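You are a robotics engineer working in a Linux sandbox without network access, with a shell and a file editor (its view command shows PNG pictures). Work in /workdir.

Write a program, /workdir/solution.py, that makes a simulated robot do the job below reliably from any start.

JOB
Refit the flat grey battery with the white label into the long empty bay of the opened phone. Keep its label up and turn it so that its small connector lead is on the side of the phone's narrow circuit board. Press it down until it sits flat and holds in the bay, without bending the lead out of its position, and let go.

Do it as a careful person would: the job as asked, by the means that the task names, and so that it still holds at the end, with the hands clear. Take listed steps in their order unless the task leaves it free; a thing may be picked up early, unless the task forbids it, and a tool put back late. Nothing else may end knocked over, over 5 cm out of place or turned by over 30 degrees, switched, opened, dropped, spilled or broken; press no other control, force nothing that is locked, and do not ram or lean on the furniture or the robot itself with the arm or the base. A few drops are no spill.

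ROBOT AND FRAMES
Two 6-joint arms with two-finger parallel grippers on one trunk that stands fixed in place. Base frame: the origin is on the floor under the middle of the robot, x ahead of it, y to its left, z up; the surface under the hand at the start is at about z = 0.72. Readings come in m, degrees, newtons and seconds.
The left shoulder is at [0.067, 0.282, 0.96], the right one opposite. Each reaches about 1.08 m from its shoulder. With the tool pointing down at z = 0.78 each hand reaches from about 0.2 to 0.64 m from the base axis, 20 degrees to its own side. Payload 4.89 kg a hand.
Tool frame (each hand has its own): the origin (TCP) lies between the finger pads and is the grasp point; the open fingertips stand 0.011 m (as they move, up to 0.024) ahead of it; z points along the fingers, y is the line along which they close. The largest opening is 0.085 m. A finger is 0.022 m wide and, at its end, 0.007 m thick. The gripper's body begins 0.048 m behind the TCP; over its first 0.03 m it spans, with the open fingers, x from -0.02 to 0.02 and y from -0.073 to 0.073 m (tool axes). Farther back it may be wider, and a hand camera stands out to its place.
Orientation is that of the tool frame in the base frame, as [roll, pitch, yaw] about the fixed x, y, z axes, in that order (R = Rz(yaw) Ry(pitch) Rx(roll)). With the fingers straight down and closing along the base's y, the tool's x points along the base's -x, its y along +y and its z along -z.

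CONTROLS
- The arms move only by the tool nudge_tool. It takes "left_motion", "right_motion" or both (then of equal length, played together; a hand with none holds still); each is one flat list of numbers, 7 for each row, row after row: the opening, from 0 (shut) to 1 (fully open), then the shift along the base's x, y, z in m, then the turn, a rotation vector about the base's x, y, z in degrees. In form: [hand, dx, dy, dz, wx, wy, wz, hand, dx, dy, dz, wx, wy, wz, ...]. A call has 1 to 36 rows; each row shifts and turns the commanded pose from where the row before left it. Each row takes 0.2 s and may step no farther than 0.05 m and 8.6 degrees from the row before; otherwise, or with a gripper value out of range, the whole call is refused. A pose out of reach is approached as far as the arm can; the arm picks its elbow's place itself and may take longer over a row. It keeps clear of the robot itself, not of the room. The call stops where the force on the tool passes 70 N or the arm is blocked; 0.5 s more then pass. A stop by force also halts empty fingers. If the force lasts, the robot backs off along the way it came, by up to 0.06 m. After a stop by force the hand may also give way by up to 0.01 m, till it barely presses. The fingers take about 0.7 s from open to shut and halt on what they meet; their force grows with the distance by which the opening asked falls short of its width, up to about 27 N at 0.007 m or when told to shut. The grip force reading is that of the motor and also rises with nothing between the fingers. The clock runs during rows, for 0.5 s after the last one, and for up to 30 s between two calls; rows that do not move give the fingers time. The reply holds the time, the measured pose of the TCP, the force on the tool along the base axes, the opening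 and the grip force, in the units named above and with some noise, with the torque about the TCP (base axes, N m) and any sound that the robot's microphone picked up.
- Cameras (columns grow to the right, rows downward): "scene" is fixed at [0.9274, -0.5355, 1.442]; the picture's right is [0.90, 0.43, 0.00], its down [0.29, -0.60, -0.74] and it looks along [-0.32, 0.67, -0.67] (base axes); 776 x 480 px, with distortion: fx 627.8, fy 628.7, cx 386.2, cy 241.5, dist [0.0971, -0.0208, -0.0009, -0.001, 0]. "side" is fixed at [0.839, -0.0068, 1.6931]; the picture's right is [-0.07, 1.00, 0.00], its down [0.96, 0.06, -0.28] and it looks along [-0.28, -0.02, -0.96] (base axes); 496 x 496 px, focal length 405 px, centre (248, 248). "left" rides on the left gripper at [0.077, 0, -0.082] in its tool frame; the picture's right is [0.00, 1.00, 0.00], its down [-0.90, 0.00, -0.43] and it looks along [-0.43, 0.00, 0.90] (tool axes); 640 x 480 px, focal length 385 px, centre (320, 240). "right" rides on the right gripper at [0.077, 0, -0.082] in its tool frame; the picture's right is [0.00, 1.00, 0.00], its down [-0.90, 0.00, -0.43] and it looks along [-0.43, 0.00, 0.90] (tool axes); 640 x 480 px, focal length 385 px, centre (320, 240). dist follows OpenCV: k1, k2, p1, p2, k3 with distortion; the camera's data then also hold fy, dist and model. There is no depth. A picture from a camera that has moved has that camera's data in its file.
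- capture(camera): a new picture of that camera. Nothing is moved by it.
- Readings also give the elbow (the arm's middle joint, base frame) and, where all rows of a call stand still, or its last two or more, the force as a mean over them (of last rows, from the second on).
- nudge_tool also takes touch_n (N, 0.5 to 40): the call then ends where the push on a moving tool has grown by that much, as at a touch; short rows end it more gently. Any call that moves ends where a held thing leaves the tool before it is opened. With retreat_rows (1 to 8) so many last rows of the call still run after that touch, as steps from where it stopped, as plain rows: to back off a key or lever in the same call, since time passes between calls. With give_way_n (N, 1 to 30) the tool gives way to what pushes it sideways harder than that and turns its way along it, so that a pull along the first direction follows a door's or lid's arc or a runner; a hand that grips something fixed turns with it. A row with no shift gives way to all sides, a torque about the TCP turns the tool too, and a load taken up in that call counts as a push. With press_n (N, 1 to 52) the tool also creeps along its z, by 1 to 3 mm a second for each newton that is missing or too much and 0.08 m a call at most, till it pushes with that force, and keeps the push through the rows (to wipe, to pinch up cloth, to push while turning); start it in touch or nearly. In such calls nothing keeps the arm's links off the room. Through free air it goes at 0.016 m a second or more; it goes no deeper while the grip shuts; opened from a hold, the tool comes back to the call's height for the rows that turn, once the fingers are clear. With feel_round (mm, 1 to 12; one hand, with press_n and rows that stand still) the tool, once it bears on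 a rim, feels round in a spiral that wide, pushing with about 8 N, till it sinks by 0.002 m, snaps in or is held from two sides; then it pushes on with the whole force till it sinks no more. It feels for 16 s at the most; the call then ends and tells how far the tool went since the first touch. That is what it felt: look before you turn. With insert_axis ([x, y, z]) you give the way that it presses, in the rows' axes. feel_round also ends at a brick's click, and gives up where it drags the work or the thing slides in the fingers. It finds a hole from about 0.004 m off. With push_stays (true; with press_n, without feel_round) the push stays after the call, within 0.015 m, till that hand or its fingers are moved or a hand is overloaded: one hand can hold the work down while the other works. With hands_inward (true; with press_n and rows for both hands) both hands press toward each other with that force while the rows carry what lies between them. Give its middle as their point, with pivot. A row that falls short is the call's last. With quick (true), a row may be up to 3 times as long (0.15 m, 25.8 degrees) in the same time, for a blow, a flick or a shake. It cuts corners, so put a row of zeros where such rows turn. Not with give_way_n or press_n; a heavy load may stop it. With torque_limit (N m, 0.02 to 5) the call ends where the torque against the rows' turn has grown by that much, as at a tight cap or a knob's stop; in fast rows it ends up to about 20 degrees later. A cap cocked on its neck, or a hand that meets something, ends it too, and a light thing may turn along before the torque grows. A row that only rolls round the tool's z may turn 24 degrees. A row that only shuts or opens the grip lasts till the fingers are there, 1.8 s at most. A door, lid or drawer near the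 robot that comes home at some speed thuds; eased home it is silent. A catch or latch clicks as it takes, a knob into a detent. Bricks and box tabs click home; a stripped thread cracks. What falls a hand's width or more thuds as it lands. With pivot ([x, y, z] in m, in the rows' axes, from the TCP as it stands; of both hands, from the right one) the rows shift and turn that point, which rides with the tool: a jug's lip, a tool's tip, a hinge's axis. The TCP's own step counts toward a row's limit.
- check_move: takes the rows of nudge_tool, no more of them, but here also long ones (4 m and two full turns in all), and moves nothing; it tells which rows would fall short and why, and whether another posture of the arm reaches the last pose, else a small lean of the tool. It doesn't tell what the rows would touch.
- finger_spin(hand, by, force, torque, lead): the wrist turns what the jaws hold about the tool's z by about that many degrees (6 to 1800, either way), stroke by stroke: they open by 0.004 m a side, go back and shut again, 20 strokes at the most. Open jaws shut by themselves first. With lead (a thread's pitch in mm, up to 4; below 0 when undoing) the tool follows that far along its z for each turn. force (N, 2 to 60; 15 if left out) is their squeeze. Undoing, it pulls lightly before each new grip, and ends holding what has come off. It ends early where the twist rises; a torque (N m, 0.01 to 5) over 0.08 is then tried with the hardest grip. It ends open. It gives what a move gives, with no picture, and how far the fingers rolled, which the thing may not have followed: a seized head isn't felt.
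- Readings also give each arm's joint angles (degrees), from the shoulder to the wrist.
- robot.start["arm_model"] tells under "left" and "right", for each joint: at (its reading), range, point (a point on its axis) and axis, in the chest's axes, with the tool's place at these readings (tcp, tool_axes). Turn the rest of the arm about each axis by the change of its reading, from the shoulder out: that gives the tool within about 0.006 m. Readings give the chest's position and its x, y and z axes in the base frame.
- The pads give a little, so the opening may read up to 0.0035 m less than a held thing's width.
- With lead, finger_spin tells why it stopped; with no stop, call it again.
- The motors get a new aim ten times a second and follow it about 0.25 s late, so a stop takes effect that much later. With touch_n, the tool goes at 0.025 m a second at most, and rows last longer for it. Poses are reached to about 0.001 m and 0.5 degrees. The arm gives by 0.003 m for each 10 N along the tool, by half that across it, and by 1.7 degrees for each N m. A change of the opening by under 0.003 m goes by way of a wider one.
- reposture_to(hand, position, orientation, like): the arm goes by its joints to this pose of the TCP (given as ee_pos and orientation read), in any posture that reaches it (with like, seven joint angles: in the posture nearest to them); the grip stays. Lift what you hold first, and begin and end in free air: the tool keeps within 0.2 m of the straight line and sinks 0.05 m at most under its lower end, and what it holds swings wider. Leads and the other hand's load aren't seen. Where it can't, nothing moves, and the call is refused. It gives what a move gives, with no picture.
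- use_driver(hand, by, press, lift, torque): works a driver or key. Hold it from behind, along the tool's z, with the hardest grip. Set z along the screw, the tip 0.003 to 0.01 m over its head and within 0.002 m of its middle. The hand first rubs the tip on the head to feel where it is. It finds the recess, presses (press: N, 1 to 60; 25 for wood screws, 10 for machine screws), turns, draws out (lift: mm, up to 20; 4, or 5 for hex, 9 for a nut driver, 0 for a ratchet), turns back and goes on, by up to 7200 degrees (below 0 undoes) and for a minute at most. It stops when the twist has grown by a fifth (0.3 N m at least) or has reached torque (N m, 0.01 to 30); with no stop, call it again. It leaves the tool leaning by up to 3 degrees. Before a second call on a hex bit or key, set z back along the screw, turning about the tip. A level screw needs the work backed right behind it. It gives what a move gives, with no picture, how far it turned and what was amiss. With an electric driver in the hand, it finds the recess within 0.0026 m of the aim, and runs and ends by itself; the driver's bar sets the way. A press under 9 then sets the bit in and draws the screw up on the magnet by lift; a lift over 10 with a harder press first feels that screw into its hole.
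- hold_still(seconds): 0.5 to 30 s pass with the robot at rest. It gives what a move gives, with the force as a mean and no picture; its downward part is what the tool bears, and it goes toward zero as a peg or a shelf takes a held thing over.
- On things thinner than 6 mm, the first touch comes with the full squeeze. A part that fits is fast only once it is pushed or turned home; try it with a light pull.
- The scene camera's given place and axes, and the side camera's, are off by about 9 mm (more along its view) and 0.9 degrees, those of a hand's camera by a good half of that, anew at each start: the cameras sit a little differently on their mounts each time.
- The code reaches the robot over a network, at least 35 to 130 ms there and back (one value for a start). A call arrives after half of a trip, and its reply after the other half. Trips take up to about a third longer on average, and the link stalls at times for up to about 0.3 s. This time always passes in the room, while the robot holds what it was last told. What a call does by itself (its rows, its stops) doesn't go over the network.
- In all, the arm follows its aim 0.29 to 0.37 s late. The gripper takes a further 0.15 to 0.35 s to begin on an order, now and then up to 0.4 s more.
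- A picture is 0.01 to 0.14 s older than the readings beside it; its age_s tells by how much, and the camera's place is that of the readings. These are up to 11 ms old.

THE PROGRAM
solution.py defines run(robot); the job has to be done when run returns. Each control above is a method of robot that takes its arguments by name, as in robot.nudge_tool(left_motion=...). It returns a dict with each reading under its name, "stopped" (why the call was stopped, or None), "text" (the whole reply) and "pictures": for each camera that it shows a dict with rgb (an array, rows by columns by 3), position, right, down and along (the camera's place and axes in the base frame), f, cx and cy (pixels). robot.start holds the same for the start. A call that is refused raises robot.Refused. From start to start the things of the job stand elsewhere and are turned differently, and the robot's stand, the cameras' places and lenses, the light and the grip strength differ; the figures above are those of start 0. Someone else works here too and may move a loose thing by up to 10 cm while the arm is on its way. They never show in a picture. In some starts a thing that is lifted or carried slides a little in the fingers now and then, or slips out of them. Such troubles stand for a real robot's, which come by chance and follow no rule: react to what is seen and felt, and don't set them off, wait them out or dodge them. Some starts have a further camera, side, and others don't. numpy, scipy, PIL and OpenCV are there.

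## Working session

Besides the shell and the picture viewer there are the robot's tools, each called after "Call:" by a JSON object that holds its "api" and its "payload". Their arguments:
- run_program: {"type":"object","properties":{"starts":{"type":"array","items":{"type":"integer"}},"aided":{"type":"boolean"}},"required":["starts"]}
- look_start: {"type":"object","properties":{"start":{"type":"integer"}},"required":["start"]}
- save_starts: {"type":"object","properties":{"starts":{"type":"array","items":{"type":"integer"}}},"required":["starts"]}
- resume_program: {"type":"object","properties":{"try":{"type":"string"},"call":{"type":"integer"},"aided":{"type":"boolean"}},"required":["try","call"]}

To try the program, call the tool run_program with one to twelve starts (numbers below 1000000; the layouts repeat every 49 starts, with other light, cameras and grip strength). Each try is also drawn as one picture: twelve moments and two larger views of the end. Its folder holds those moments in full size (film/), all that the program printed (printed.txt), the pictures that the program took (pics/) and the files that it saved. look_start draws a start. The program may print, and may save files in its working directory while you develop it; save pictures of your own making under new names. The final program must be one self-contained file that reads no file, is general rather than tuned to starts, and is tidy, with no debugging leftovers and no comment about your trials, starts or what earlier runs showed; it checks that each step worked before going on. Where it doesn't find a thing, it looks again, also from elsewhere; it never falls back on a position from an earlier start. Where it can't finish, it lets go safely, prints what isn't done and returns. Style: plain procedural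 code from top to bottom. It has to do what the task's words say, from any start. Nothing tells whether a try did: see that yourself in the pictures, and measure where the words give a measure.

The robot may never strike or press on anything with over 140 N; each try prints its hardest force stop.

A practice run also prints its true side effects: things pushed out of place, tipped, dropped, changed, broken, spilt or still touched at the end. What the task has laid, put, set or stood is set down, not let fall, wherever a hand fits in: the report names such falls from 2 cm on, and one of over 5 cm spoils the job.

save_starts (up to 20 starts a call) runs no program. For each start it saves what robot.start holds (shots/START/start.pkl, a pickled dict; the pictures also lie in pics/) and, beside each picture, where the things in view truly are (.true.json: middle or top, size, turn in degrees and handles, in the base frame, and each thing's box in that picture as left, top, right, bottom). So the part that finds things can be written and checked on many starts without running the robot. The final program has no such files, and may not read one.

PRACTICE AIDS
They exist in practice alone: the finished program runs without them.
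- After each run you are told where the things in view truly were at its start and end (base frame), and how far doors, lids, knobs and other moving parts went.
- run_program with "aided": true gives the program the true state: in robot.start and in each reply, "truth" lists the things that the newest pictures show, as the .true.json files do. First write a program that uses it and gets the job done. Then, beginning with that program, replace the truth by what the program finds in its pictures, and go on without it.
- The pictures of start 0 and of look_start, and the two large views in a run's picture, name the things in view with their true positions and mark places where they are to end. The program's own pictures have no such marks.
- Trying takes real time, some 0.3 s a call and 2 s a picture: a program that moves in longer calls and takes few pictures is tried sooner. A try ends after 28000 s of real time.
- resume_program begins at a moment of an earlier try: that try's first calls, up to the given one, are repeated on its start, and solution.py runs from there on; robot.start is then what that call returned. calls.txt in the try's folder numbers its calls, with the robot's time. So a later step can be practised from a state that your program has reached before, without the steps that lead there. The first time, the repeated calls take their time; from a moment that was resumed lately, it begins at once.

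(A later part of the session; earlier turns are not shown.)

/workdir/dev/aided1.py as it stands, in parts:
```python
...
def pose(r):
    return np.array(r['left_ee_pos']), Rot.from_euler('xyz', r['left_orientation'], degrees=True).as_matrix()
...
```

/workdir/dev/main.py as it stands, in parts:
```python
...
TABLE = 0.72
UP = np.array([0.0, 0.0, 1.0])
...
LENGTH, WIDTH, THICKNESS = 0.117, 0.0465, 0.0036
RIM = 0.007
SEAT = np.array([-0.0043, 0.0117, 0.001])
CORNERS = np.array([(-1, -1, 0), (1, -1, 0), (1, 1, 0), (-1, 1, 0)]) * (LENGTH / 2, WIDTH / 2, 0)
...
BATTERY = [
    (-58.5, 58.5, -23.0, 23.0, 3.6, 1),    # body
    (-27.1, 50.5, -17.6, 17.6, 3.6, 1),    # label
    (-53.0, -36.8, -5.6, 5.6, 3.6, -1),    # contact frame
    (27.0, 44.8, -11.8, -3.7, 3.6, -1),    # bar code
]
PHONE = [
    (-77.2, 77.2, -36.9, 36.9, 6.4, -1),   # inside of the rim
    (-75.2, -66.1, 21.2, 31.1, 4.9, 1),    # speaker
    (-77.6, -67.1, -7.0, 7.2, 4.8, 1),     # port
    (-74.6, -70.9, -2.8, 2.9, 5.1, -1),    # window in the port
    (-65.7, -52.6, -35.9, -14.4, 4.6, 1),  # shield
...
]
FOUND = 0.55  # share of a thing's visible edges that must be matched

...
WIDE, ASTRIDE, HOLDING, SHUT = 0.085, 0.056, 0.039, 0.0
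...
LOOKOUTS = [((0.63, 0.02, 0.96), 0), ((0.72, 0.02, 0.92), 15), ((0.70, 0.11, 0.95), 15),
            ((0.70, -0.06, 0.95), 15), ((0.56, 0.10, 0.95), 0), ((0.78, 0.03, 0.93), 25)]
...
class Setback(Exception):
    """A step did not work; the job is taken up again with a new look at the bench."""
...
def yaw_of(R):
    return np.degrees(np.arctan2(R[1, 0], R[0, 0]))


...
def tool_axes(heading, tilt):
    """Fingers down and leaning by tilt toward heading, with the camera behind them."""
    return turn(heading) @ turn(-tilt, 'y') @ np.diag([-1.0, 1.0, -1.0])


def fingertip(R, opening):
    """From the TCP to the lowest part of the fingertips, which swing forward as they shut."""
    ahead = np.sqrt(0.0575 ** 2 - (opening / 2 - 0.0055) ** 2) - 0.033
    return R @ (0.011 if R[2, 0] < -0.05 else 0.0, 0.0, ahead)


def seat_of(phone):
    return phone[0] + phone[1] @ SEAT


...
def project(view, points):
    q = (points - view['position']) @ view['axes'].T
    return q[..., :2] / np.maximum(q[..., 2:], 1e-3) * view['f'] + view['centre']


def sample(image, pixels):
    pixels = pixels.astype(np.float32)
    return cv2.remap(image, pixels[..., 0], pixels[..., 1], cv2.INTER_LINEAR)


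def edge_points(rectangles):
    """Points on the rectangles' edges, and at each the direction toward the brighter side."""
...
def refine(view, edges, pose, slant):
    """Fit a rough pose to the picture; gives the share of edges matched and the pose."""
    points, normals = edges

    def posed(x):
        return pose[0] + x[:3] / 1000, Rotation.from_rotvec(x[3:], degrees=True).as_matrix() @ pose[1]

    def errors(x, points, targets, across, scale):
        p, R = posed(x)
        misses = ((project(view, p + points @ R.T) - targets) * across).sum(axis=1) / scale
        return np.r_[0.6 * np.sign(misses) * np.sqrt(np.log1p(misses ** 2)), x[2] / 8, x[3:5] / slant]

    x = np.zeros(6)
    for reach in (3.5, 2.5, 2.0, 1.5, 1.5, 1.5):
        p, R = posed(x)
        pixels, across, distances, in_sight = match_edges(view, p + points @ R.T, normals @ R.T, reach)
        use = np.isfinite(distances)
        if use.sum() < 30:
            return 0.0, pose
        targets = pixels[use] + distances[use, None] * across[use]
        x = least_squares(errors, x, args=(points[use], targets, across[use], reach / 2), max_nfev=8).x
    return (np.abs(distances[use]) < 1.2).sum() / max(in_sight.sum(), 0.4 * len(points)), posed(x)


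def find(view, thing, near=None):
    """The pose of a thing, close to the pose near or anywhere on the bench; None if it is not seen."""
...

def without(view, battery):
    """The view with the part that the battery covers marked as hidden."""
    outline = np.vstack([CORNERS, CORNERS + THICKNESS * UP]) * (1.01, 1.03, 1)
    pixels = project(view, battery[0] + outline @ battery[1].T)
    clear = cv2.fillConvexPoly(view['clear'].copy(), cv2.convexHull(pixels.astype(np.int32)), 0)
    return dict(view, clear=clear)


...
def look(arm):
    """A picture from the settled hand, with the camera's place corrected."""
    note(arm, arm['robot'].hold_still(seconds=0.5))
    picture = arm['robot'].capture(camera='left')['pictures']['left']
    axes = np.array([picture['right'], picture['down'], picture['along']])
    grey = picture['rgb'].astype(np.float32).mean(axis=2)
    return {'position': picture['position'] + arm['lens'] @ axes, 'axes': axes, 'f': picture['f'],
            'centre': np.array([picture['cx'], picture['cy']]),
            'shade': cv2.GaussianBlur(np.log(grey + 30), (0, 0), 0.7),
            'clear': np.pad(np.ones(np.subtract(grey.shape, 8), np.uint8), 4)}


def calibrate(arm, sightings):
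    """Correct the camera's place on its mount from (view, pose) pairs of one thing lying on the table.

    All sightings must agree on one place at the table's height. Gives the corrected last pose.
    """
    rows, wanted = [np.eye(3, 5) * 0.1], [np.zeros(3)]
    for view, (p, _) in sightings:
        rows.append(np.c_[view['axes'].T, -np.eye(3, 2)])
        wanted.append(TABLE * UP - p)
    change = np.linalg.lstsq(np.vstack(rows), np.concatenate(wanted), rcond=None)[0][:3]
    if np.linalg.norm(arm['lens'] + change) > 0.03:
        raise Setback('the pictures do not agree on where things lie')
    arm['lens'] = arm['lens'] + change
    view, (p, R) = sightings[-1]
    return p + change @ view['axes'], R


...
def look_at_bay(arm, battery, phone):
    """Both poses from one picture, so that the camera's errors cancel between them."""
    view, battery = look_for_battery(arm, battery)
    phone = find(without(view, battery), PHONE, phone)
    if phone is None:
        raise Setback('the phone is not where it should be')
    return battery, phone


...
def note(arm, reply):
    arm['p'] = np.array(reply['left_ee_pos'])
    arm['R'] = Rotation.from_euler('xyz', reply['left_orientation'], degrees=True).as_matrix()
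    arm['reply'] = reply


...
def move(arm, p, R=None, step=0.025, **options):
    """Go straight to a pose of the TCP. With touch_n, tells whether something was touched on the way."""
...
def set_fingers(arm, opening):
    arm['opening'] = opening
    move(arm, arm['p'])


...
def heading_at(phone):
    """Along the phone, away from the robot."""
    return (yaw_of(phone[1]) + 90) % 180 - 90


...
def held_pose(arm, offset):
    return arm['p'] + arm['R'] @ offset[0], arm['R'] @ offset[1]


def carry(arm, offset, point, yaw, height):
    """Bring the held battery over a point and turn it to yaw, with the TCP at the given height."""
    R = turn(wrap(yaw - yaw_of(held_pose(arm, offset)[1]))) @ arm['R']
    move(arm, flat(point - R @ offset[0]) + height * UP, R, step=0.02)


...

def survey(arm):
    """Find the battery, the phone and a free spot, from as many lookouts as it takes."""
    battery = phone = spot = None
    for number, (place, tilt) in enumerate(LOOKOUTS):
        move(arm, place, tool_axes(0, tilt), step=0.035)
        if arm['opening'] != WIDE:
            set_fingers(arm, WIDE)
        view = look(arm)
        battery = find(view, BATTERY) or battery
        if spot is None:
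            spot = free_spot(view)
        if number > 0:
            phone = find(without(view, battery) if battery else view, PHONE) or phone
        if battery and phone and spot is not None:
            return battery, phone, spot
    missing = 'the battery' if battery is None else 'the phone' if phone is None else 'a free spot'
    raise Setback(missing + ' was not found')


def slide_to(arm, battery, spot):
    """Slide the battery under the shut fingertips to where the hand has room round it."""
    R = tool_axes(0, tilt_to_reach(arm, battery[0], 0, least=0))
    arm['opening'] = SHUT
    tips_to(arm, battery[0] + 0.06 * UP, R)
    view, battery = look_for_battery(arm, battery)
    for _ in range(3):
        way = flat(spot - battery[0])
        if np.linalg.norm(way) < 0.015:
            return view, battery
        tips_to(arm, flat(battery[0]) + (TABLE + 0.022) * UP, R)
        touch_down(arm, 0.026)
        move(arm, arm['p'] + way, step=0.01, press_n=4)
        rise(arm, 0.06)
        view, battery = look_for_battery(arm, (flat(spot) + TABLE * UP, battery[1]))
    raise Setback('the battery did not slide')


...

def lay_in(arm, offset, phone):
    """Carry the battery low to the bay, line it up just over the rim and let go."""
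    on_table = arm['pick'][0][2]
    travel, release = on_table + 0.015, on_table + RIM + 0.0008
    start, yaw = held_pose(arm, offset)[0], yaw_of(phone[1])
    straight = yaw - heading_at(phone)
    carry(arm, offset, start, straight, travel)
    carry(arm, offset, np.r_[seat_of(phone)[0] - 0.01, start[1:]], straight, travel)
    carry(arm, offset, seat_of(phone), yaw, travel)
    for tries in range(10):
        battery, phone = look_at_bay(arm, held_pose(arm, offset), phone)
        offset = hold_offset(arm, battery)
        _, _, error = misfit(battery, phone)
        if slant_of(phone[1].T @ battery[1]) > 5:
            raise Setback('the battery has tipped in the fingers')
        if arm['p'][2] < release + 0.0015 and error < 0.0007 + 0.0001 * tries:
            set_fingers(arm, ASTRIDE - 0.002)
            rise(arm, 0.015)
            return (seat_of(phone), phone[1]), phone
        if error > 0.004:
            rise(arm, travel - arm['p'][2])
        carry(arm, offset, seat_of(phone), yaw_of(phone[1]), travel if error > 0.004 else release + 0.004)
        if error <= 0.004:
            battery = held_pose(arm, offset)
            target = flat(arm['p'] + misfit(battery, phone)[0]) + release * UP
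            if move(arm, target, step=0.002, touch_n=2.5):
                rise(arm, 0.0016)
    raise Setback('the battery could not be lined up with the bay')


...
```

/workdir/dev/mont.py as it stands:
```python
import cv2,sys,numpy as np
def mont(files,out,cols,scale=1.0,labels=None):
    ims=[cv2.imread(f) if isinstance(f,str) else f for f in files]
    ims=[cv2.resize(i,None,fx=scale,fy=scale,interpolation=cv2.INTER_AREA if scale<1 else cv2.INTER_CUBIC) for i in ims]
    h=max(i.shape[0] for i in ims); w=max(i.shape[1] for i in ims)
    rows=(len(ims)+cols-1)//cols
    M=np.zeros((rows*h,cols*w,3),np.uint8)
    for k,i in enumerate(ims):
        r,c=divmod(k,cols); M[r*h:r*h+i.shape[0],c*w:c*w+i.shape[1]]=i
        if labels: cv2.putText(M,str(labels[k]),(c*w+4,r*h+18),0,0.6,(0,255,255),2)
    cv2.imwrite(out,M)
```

```bash
cd /workdir; cut -c1-200 runs/013_start7/trace.txt
```

```text
  1.4 d [ 0.   0.  21.1]  -> [571.4 194.1 959.7] [0.0, -180.0] F [0.4, 0.5, -0.1] o 0.085  
  3.3 d [  58.6 -174.1    0.3]  -> [630.8  20.5 958.8] [-0.1, -180.0] F [0.3, 0.4, -0.5] o 0.085  
   #0 B 0.75/0.43 [772.1  19.7 728.8] yaw -89.1 sl 2.2 err [ 2.1 -0.3  8.8] 0.9 (1.5s)
   spot [651.7 -41.8 720. ]
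  7.4 d [ 89.2  -0.4 -39.9]  -> [719.8  21.  918.1] [14.7, -180.0] F [0.2, 0.3, 0.5] o 0.085  
   #1 B 0.84/0.70 [770.6  20.4 727.1] yaw -89.4 sl 1.9 err [0.6 0.4 7.1] 0.6 (1.4s)
   #1 P 0.86/0.45 [896.5  16.9 726.3] yaw -0.1 sl 0.6 err [ 2.5 -0.1  6.3] -0.1 (1.8s)
   misfit [121.6   8.6] 89.24 deg, worst 202.57, dz 2.2, slant 1.5
   tilt 12
   tilt 0
 13.9 d [  51.    -0.3 -106.8]  -> [770.5  19.7 812. ] [-0.1, 179.9] F [0.9, -0.2, -0.2] o 0.0002  
   #2 B 0.88/0.66 [771.7  20.4 725.7] yaw -90.3 sl 1.0 err [1.7 0.4 5.7] -0.3 (0.3s)
 16.6 d [  1.2   0.7 -45.8]  -> [770.9  20.5 766.9] [0.0, 180.0] F [-0.5, 0.0, -0.6] o 0.0002  
 21.8 d [  0.   0. -26.] {'touch_n': 2.5} -> [771.1  20.3 747.4] [0.0, 180.0] F [0.2, -0.6, 0.7] o 0.0002 stopped in row 23 (left hand): TOUCH b 
 25.4 d [-120.   -62.2    0. ] {'press_n': 4} -> [651.2 -41.2 747.3] [0.2, 180.0] F [0.6, 0.6, 2.8] o 0.0002  
 27.3 d [ 0.  0. 60.]  -> [651.5 -41.7 805.4] [0.1, 180.0] F [0.2, 0.2, -0.3] o 0.0002  
   #3 B 1.00/0.77 [652.2 -40.8 726.3] yaw -90.2 sl 0.8 err [1.2 0.2 6.3] -0.2 (0.3s)
 32.8 d [  0.7  -5.7 -13.2]  -> [650.7 -48.2 792.3] [12.0, 90.0] F [-0.5, -0.3, 0.4] o 0.0561  
   #4 B 0.92/0.38 [650.3 -41.3 726.5] yaw -90.2 sl 0.6 err [-0.7 -0.3  6.5] -0.2 (0.2s)
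   lens [-0.  -4.3  4.8]
 35.4 d [ -0.4   4.8 -30.7]  -> [650.4 -43.3 762.5] [12.0, 89.6] F [0.0, 0.0, -1.0] o 0.0561  
   #5 B 0.96/0.38 [650.5 -40.5 719.8] yaw -90.2 sl 0.6 err [-0.5  0.5 -0.2] -0.2 (0.2s)
 38.0 d [  0.2   0.1 -10.7]  -> [650.6 -43.3 751.2] [11.8, 89.7] F [0.3, -0.1, -0.3] o 0.0561  
 41.2 d [  0.   0. -16.] {'touch_n': 2.5} -> [650.9 -42.6 741.7] [11.8, 89.7] F [-0.4, -0.1, 0.0] o 0.0561 stopped in row 13 (left hand): TOUCH b 
 42.2 d [0.  0.  1.6]  -> [650.6 -42.6 743.8] [11.8, 89.7] F [-0.4, -1.6, 0.4] o 0.0561  
 43.5 d [0. 0. 0.]  -> [650.6 -42.6 743.9] [11.8, 89.7] F [0.1, 0.1, -0.7] o 0.0468  
 44.7 d [ 0.  0. 15.]  -> [650.7 -42.8 758.5] [11.8, 89.7] F [-0.5, -0.2, -1.6] o 0.0468  
   #6 B 0.96/0.27 [650.1 -40.6 734.5] yaw -90.2 sl 0.6 err [-0.9  0.4  0.5] -0.2 (0.2s)
 50.1 d [1.6 2.8 0.6]  -> [652.3 -39.2 758.4] [12.0, 179.9] F [0.4, 0.1, -0.2] o 0.0468  
 53.3 d [232.   -1.    0.5]  -> [884.  -40.9 757.2] [12.0, -180.0] F [0.1, -0.2, 0.4] o 0.0468  
 54.9 d [10.3 70.2  1.7]  -> [894.1  30.  759.6] [12.1, -180.0] F [-0.1, 0.9, -0.9] o 0.0468  
   #7 B 0.92/0.42 [892.1  30.5 735.3] yaw 0.1 sl 0.8 err [-0.9  0.5  0.3] 0.1 (0.3s)
   #7 P 0.61/0.15 [893.5  17.7 719.6] yaw -0.1 sl 0.6 err [-0.5  0.7 -0.4] -0.1 (0.3s)
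   misfit [-2.9 -1.1] -0.19 deg, worst 2.94, dz 15.7, slant 0.2
 57.7 d [-2.9 -1.1 -3.9]  -> [892.   28.7 756.3] [12.1, 179.5] F [0.0, -0.2, -0.4] o 0.0468  
   misfit [-0.8  0.1] 0.31 deg, worst 0.90, dz 12.4, slant 0.2
 59.0 d [-0.8  0.1 -4.6] {'touch_n': 2.5} -> [891.1  29.  751.5] [12.1, 179.5] F [0.1, 1.1, -0.8] o 0.0468  
   #8 B 0.94/0.38 [888.8  29.5 727.4] yaw -0.4 sl 0.7 err [-1.2  0.5  0.4] -0.4 (0.3s)
   #8 P 0.58/0.14 [893.6  17.7 719.6] yaw -0.1 sl 0.6 err [-0.4  0.7 -0.4] -0.1 (0.3s)
   misfit [ 0.5 -0.1] 0.24 deg, worst 0.61, dz 7.9, slant 0.1
 62.5 d [0. 0. 0.]  -> [891.1  29.  751.5] [12.1, 179.5] F [-0.4, 0.7, -0.1] o 0.0539  
 63.6 d [ 0.  0. 15.]  -> [890.9  29.  766.3] [12.1, 179.5] F [-0.4, -0.1, 1.2] o 0.0539  
   tilt 12
 64.7 d [4.9 0.4 0.9]  -> [895.7  29.2 768. ] [11.7, -180.0] F [0.0, 1.3, 0.0] o 0.0539  
   #9 B 0.95/0.36 [888.8  29.6 722.3] yaw -0.6 sl 0.5 err [-0.2  0.6 -0.7] -0.6 (0.3s)
   #9 P 0.76/0.44 [893.6  17.8 719.6] yaw -0.1 sl 0.6 err [-0.4  0.8 -0.4] -0.1 (0.4s)
 68.6 d [0. 0. 0.]  -> [895.7  29.2 767.8] [11.7, -180.0] F [0.1, 0.0, 0.2] o 0.0  
   misfit [ 0.5 -0.1] 0.48 deg, worst 0.70, dz 2.8, slant 0.4
 69.5 d [-1.1  0.4 -7.8]  -> [894.6  29.3 759.9] [12.2, -180.0] F [0.1, -0.4, 0.0] o 0.0  
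 72.6 d [  0.   0. -16.] {'touch_n': 2.5} -> [894.5  29.4 751.9] [12.2, -180.0] F [0.6, -0.6, -0.1] o 0.0 stopped in row 12 (left hand): TOUCH b 
 76.5 d [  0.   0. -25.] {'touch_n': 20} -> [894.6  28.9 750.4] [12.5, 180.0] F [-0.5, 0.1, 3.1] o 0.0 stopped in row 16 (left hand): TOUCH b ['heard: snap']
 77.4 d [0. 0. 5.]  -> [894.2  29.2 754.6] [12.5, 180.0] F [-0.2, 0.3, 0.5] o 0.0  
 79.4 d [  0.   0. -12.] {'touch_n': 2.5} -> [894.   29.2 750.6] [12.5, 180.0] F [0.3, 0.0, 0.2] o 0.0 stopped in row 7 (left hand): TOUCH by 
 80.7 d [ 0.  0. 20.]  -> [893.9  29.3 770.4] [12.5, 180.0] F [-0.2, 0.7, -0.1] o 0.0  
 82.3 d [0. 0. 0.]  -> [893.9  29.3 770.5] [12.5, 180.0] F [0.8, 0.2, -0.4] o 0.0567  
   #10 B 0.94/0.49 [888.8  29.1 721.1] yaw -0.6 sl 0.5 err [-1.2  1.1  0.1] -0.6 (0.3s)
   #10 P 0.78/0.48 [893.5  17.5 719.5] yaw -0.1 sl 0.6 err [-0.5  0.5 -0.5] -0.1 (0.3s)
   misfit [0.5 0.1] 0.47 deg, worst 0.67, dz 1.6, slant 0.3
 86.3 d [ 0.  0. 60.]  -> [893.9  29.5 831.5] [12.4, 180.0] F [-0.1, 0.1, -0.2] o 0.0567  
 88.7 d [-173.9   -9.5   88.5]  -> [721.1  19.7 919.7] [10.1, 180.0] F [-0.1, -0.6, -1.1] o 0.0567  
Done: the battery sits in the bay.
```

View /workdir/runs/013_start7/film.png

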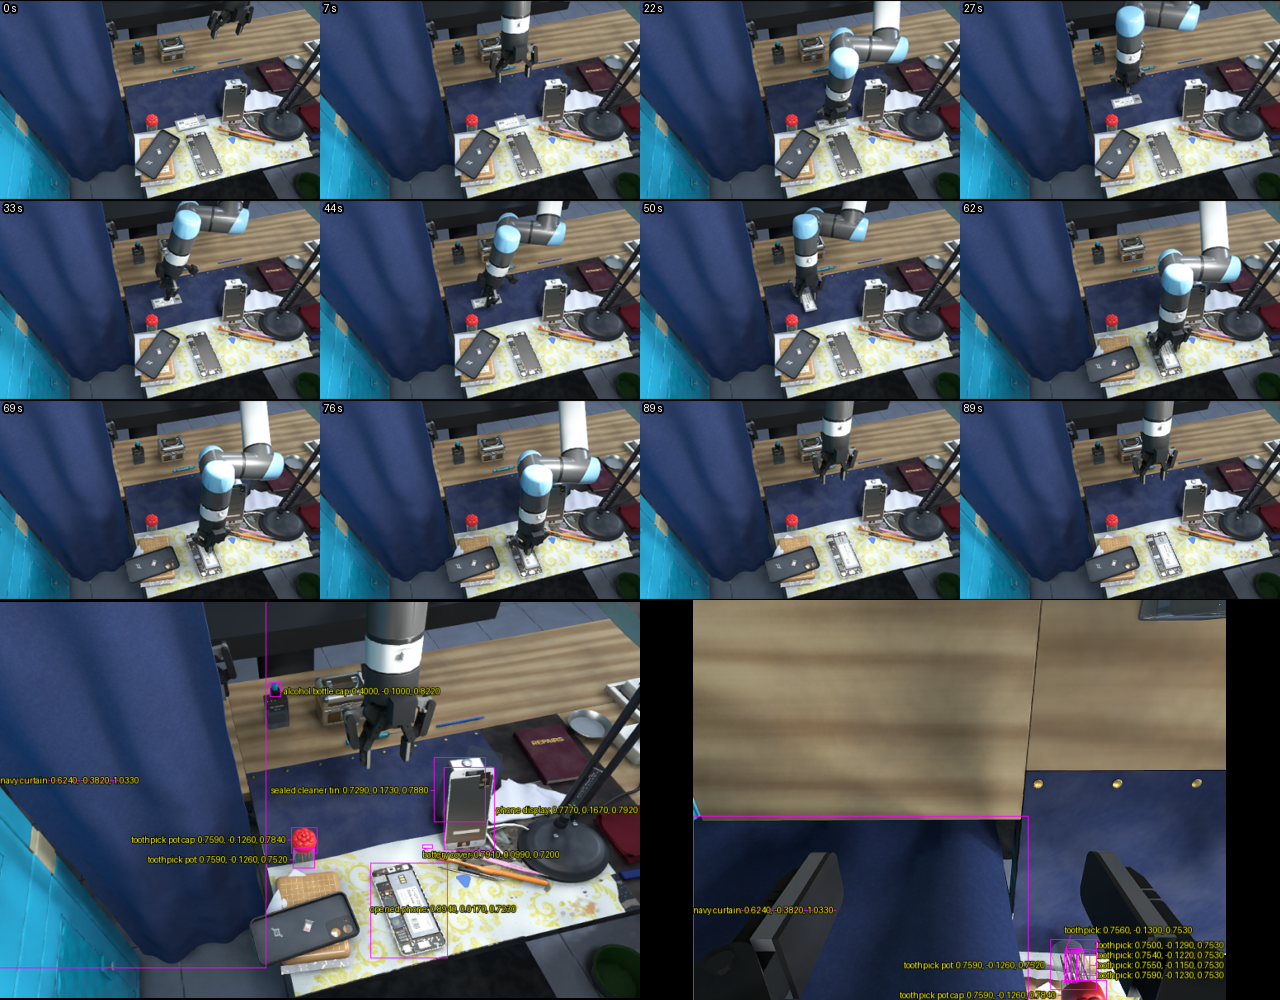

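```bash
cd /workdir; python - <<'EOF'
s=open('dev/main.py').read()
def rep(a,b):
    global s
    assert s.count(a)==1,(a,s.count(a)); s=s.replace(a,b)
def between(a,b,new):
    global s
    i=s.index(a); j=s.index(b,i); s=s[:i]+new+s[j:]
rep("SEAT = np.array([-0.0043, 0.0117, 0.001])","SEAT = np.array([-0.0047, 0.0116, 0.001])")
rep("FOUND = 0.55  # share of a thing's visible edges that must be matched","FOUND = 0.5  # share of a thing's visible edges that must be matched, lengthwise and crosswise")
rep("""    return (np.abs(distances[use]) < 1.2).sum() / max(in_sight.sum(), 0.4 * len(points)), posed(x)
""","""    matched = np.abs(np.nan_to_num(distances, nan=9)) < 1.2
    groups = normals[:, 0] == 0, normals[:, 1] == 0
    return min(matched[g].sum() / max(in_sight[g].sum(), 0.35 * g.sum()) for g in groups), posed(x)
""")
between("def without(","def calibrate(",'''def hide(view, points):
    """The view with the outline of some points marked as hidden."""
    outline = cv2.convexHull(project(view, points).astype(np.int32))
    return dict(view, clear=cv2.fillConvexPoly(view['clear'].copy(), outline, 0))


def hide_battery(view, battery):
    box = np.vstack([CORNERS, CORNERS + THICKNESS * UP]) * (1.01, 1.03, 1)
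    return hide(view, battery[0] + box @ battery[1].T)


def covers(pose, half_length, half_width, points):
    local = np.abs((points - pose[0]) @ pose[1])
    return (local[..., 0] < half_length) & (local[..., 1] < half_width)


def table_grid(view, xs, ys):
    """Points on the table, their brightness and whether the picture shows them; rows run along x."""
    x, y = np.meshgrid(xs, ys)
    points = np.dstack([x, y, np.full_like(x, TABLE)])
    pixels = project(view, points)
    shade = sample(cv2.GaussianBlur(view['shade'], (0, 0), 1.0), pixels)
    return points, shade, sample(view['clear'], pixels) > 0


def free_lane(view, battery, phone):
    """The y of a lane to the phone, midway between the things that lie on either side of it."""
    seat = seat_of(phone)
    ys = seat[1] + np.arange(-0.16, 0.16, 0.002)
    points, shade, shown = table_grid(view, seat[0] + np.arange(-0.07, 0.02, 0.002), ys)
    beside = shown & ~covers(phone, 0.09, 0.047, points) & ~covers(battery, 0.07, 0.045, points)
    surface = np.percentile(shade[beside], 70)
    taken = ys[(beside & (np.abs(shade - surface) > 0.6)).sum(axis=1) > 3]
    right = taken[taken < phone[0][1]].max(initial=ys[0])
    left = taken[taken > phone[0][1]].min(initial=ys[-1])
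    return np.clip(seat[1], *sorted((min(right + 0.08, (left + right) / 2), max(left - 0.08, (left + right) / 2))))


def free_spot(view, battery, lane, step=0.002):
    """The point of the lane with most plain bench round it, counting less to the sides, where the hand leans."""
    xs = view['position'][0] + np.arange(-0.1, 0.3, step)
    points, shade, shown = table_grid(view, xs, lane + np.arange(-70, 71) * step / 0.7)
    plain = shown & ((np.hypot(*np.gradient(shade)) < 0.05) | covers(battery, 0.075, 0.055, points))
    room = cv2.distanceTransform(plain.astype(np.uint8), cv2.DIST_L2, 5)[70] * step
    if room.max() < 0.05:
        return None
    return np.array([xs[room > room.max() - 0.004].mean(), lane, TABLE])


def look(arm):
    """A picture from the settled hand, with the camera's place corrected and the fingers marked as hidden."""
    note(arm, arm['robot'].hold_still(seconds=0.5))
    picture = arm['robot'].capture(camera='left')['pictures']['left']
    axes = np.array([picture['right'], picture['down'], picture['along']])
    grey = picture['rgb'].astype(np.float32).mean(axis=2)
    view = {'position': picture['position'] + arm['lens'] @ axes, 'axes': axes, 'f': picture['f'],
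            'centre': np.array([picture['cx'], picture['cy']]),
            'shade': cv2.GaussianBlur(np.log(grey + 30), (0, 0), 0.7),
            'clear': np.pad(np.ones(np.subtract(grey.shape, 8), np.uint8), 4)}
    opening = arm['reply']['left_opening']
    end = finger_length(opening)
    finger = np.array([(x, opening / 2 + y, end - z) for x in (-0.011, 0.011)
                       for y, z in ((0, 0), (0.008, 0), (0, 0.06), (0.035, 0.05))])
    for side in (1, -1):
        view = hide(view, arm['p'] + (finger * (1, side, 1)) @ arm['R'].T)
    return view


''')
between("def fingertip(","def seat_of(",'''def finger_length(opening):
    """How far the fingertips stand ahead of the TCP; they swing forward as they shut."""
    return np.sqrt(0.0575 ** 2 - (opening / 2 - 0.0055) ** 2) - 0.033


def fingertip(R, opening):
    """From the TCP to the lowest part of the fingertips, which is their rear edge when the tool leans."""
    return R @ (0.011 if R[2, 0] < -0.05 else 0.0, 0.0, finger_length(opening))


''')
rep("phone = find(without(view, battery), PHONE, phone)","phone = find(hide_battery(view, battery), PHONE, phone)")
between("def survey(","def slide_to(",'''def survey(arm):
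    """Find the battery, the phone and a free spot in line with it, from as many lookouts as it takes."""
    views, battery, phone = [], None, None
    for place, tilt in LOOKOUTS:
        move(arm, place, tool_axes(0, tilt), step=0.035)
        if arm['opening'] != WIDE:
            set_fingers(arm, WIDE)
        view = look(arm)
        views.append(view)
        battery = find(view, BATTERY) or battery
        if tilt > 0:
            seen = find(hide_battery(view, battery) if battery else view, PHONE)
            if seen:
                phone, phone_view = seen, view
        if battery and phone:
            lane = free_lane(phone_view, battery, phone)
            for view in views:
                spot = free_spot(view, battery, lane)
                if spot is not None:
                    return battery, phone, spot
    missing = 'the battery' if battery is None else 'the phone' if phone is None else 'a free spot'
    raise Setback(missing + ' was not found')


''')
rep("def lay_in(arm, offset, phone):","def lay_in(arm, offset, phone, lane):")
rep("""    start, yaw = held_pose(arm, offset)[0], yaw_of(phone[1])
    straight = yaw - heading_at(phone)
    carry(arm, offset, start, straight, travel)
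    carry(arm, offset, np.r_[seat_of(phone)[0] - 0.01, start[1:]], straight, travel)
    carry(arm, offset, seat_of(phone), yaw, travel)
""","""    straight = yaw_of(phone[1]) - heading_at(phone)
    carry(arm, offset, (arm['p'][0], lane, 0), straight, travel)
    carry(arm, offset, (seat_of(phone)[0] - 0.01, lane, 0), straight, travel)
    carry(arm, offset, seat_of(phone), yaw_of(phone[1]), travel)
""")
rep("lay_in(arm, offset, phone)\n            press","lay_in(arm, offset, phone, spot[1])\n            press")
open('dev/main.py','w').write(s)
EOF
cat >> dev/debug_tail.py <<'EOF'
_lane = free_lane
def free_lane(*a):
    r = _lane(*a); print('   lane %.1f' % (r * 1000)); return r
EOF
cat > dev/off.py <<'EOF'
import sys,pickle; sys.path.insert(0,'/workdir/dev')
from main import *
import main
np.set_printoptions(suppress=True,precision=1,linewidth=200)
class Fake:
    def __init__(s,l): s.l=l
    def hold_still(s,**k): return s.l['r']
    def capture(s,**k): return s.l
def view_of(l,lens=None):
    arm={'robot':Fake(l),'lens':l.get('lens',np.zeros(3)) if lens is None else lens}
    return look(arm)
def load(run): return pickle.load(open(f'/workdir/runs/{run}/log.pkl','rb'))
def draw(l,poses=(),v=None):
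    v=v or view_of(l); im=l['pictures']['left']['rgb'][...,::-1].copy()
    cs,_=cv2.findContours(v['clear'],cv2.RETR_LIST,cv2.CHAIN_APPROX_SIMPLE); cv2.drawContours(im,cs,-1,(255,0,255),1)
    for thing,(p,R) in poses:
        P,N=edge_points(thing)
        for u in project(v,p+P@R.T): cv2.circle(im,tuple(int(round(a*4)) for a in u),4,(0,0,255) if thing is BATTERY else (0,255,0),-1,cv2.LINE_AA,2)
    return im
EOF
cat > dev/t2.py <<'EOF'
from off import *
from mont import mont
ims=[]
for run,i,j in (('013_start7',0,1),('008_start38',0,0),('008_start39',0,0),('008_start4',0,0)):
    L=load(run); v0,v1=view_of(L[i]),view_of(L[j])
    b=find(v1,BATTERY); p=find(v1,PHONE); lane=free_lane(v1,b,p); spot=free_spot(v0,b,lane)
    print(run,b[0]*1000,p[0]*1000,lane,spot*1000); ims.append(draw(L[j],[(BATTERY,b),(PHONE,p)]))
L=load('013_start7')
for k in (2,8): ims.append(draw(L[k],[(BATTERY if n=='phone battery' else PHONE,f[1]) for n,_,f in L[k]['finds']]))
mont(ims,'m1.png',3,1.0)
EOF
cd dev; python t2.py
```

```text
013_start7 [770.6  20.4 727.1] [896.5  16.9 726.3] 0.02855895044767344 [651.2  28.6 720. ]
008_start38 [817.7  65.5 729.9] [948.6  35.7 726.1] 0.06675396717660853 [702.7  66.8 720. ]
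008_start39 [774.7  16.7 714.3] [916.5   7.  708.9] 0.02102208030127302 [673.4  21.  720. ]
008_start4 [819.8  14.1 721.7] [930.1 -14.2 718.9] 0.014920845627538384 [699.1  14.9 720. ]
```

View /workdir/dev/m1.png

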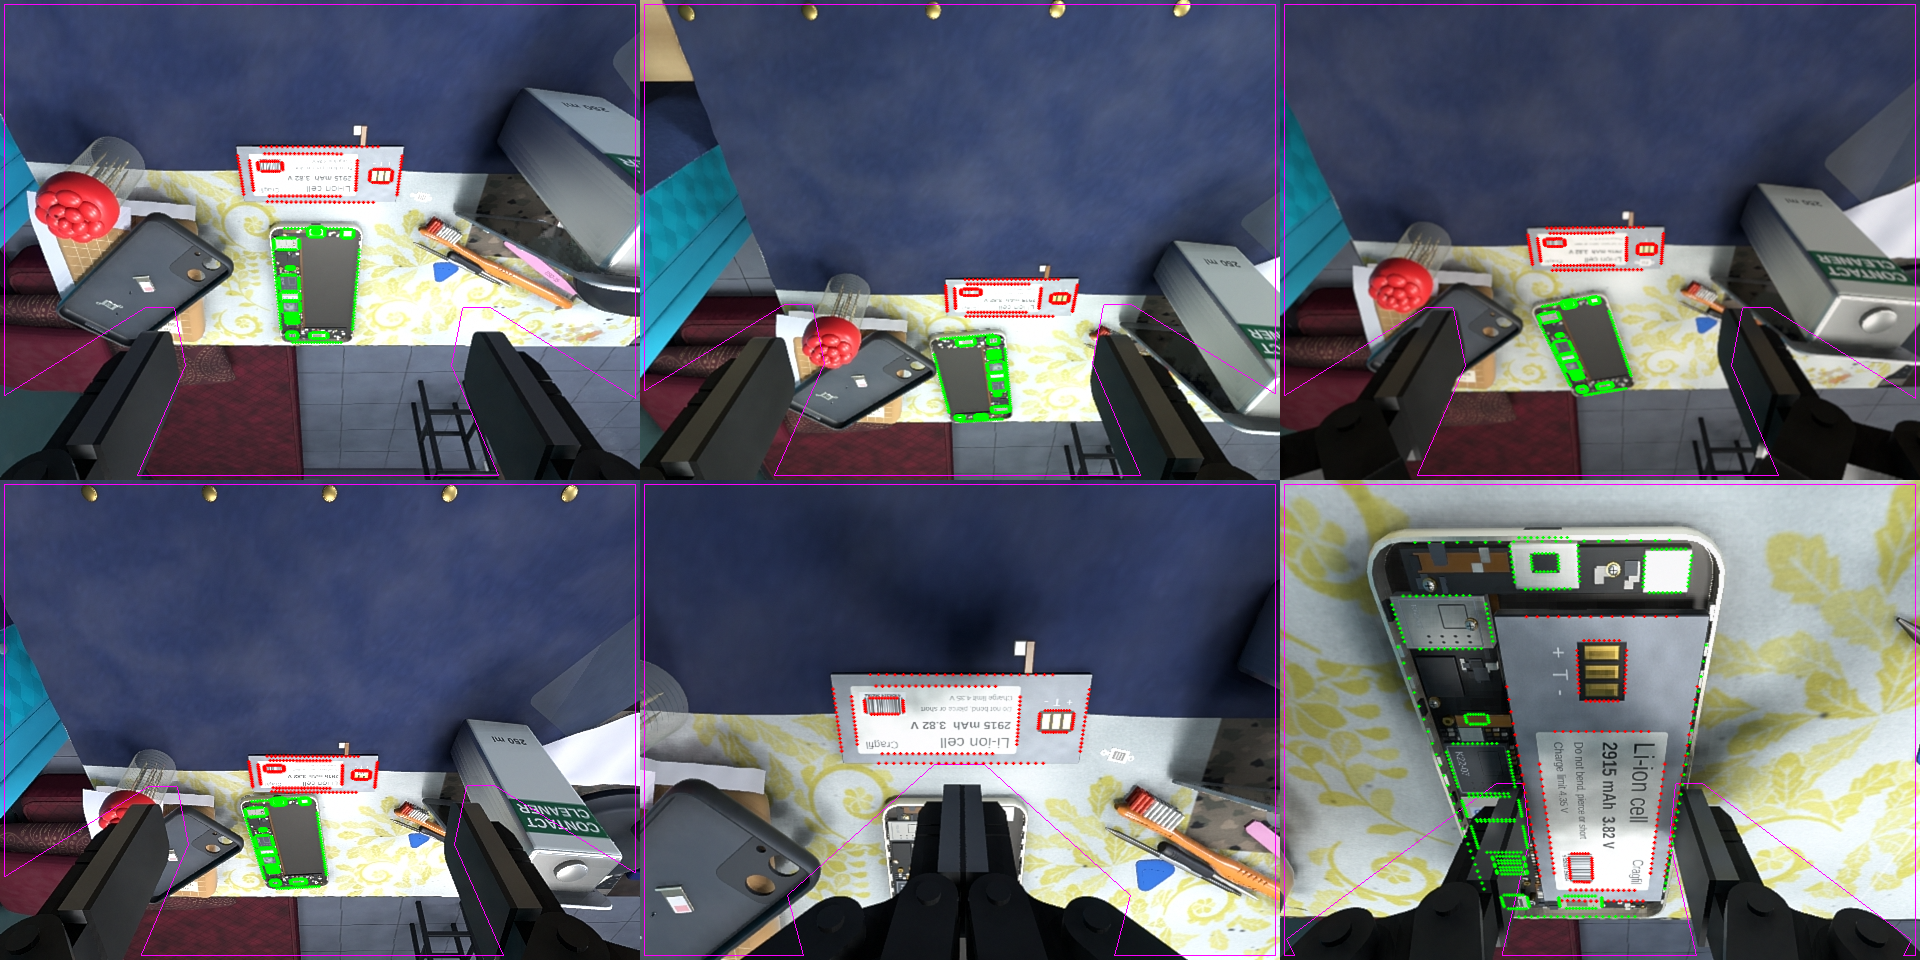

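```bash
cd /workdir; python - <<'EOF'
s=open('dev/main.py').read()
a="    return np.clip(seat[1], *sorted((min(right + 0.08, (left + right) / 2), max(left - 0.08, (left + right) / 2))))"
assert a in s
s=s.replace(a,"    room = min(0.08, (left - right) / 2)\n    return min(max(seat[1], right + room), left - room)")
open('dev/main.py','w').write(s)
EOF
cat dev/main.py dev/debug_tail.py > solution.py; python -c "import solution"
```

```text
(no output)
```

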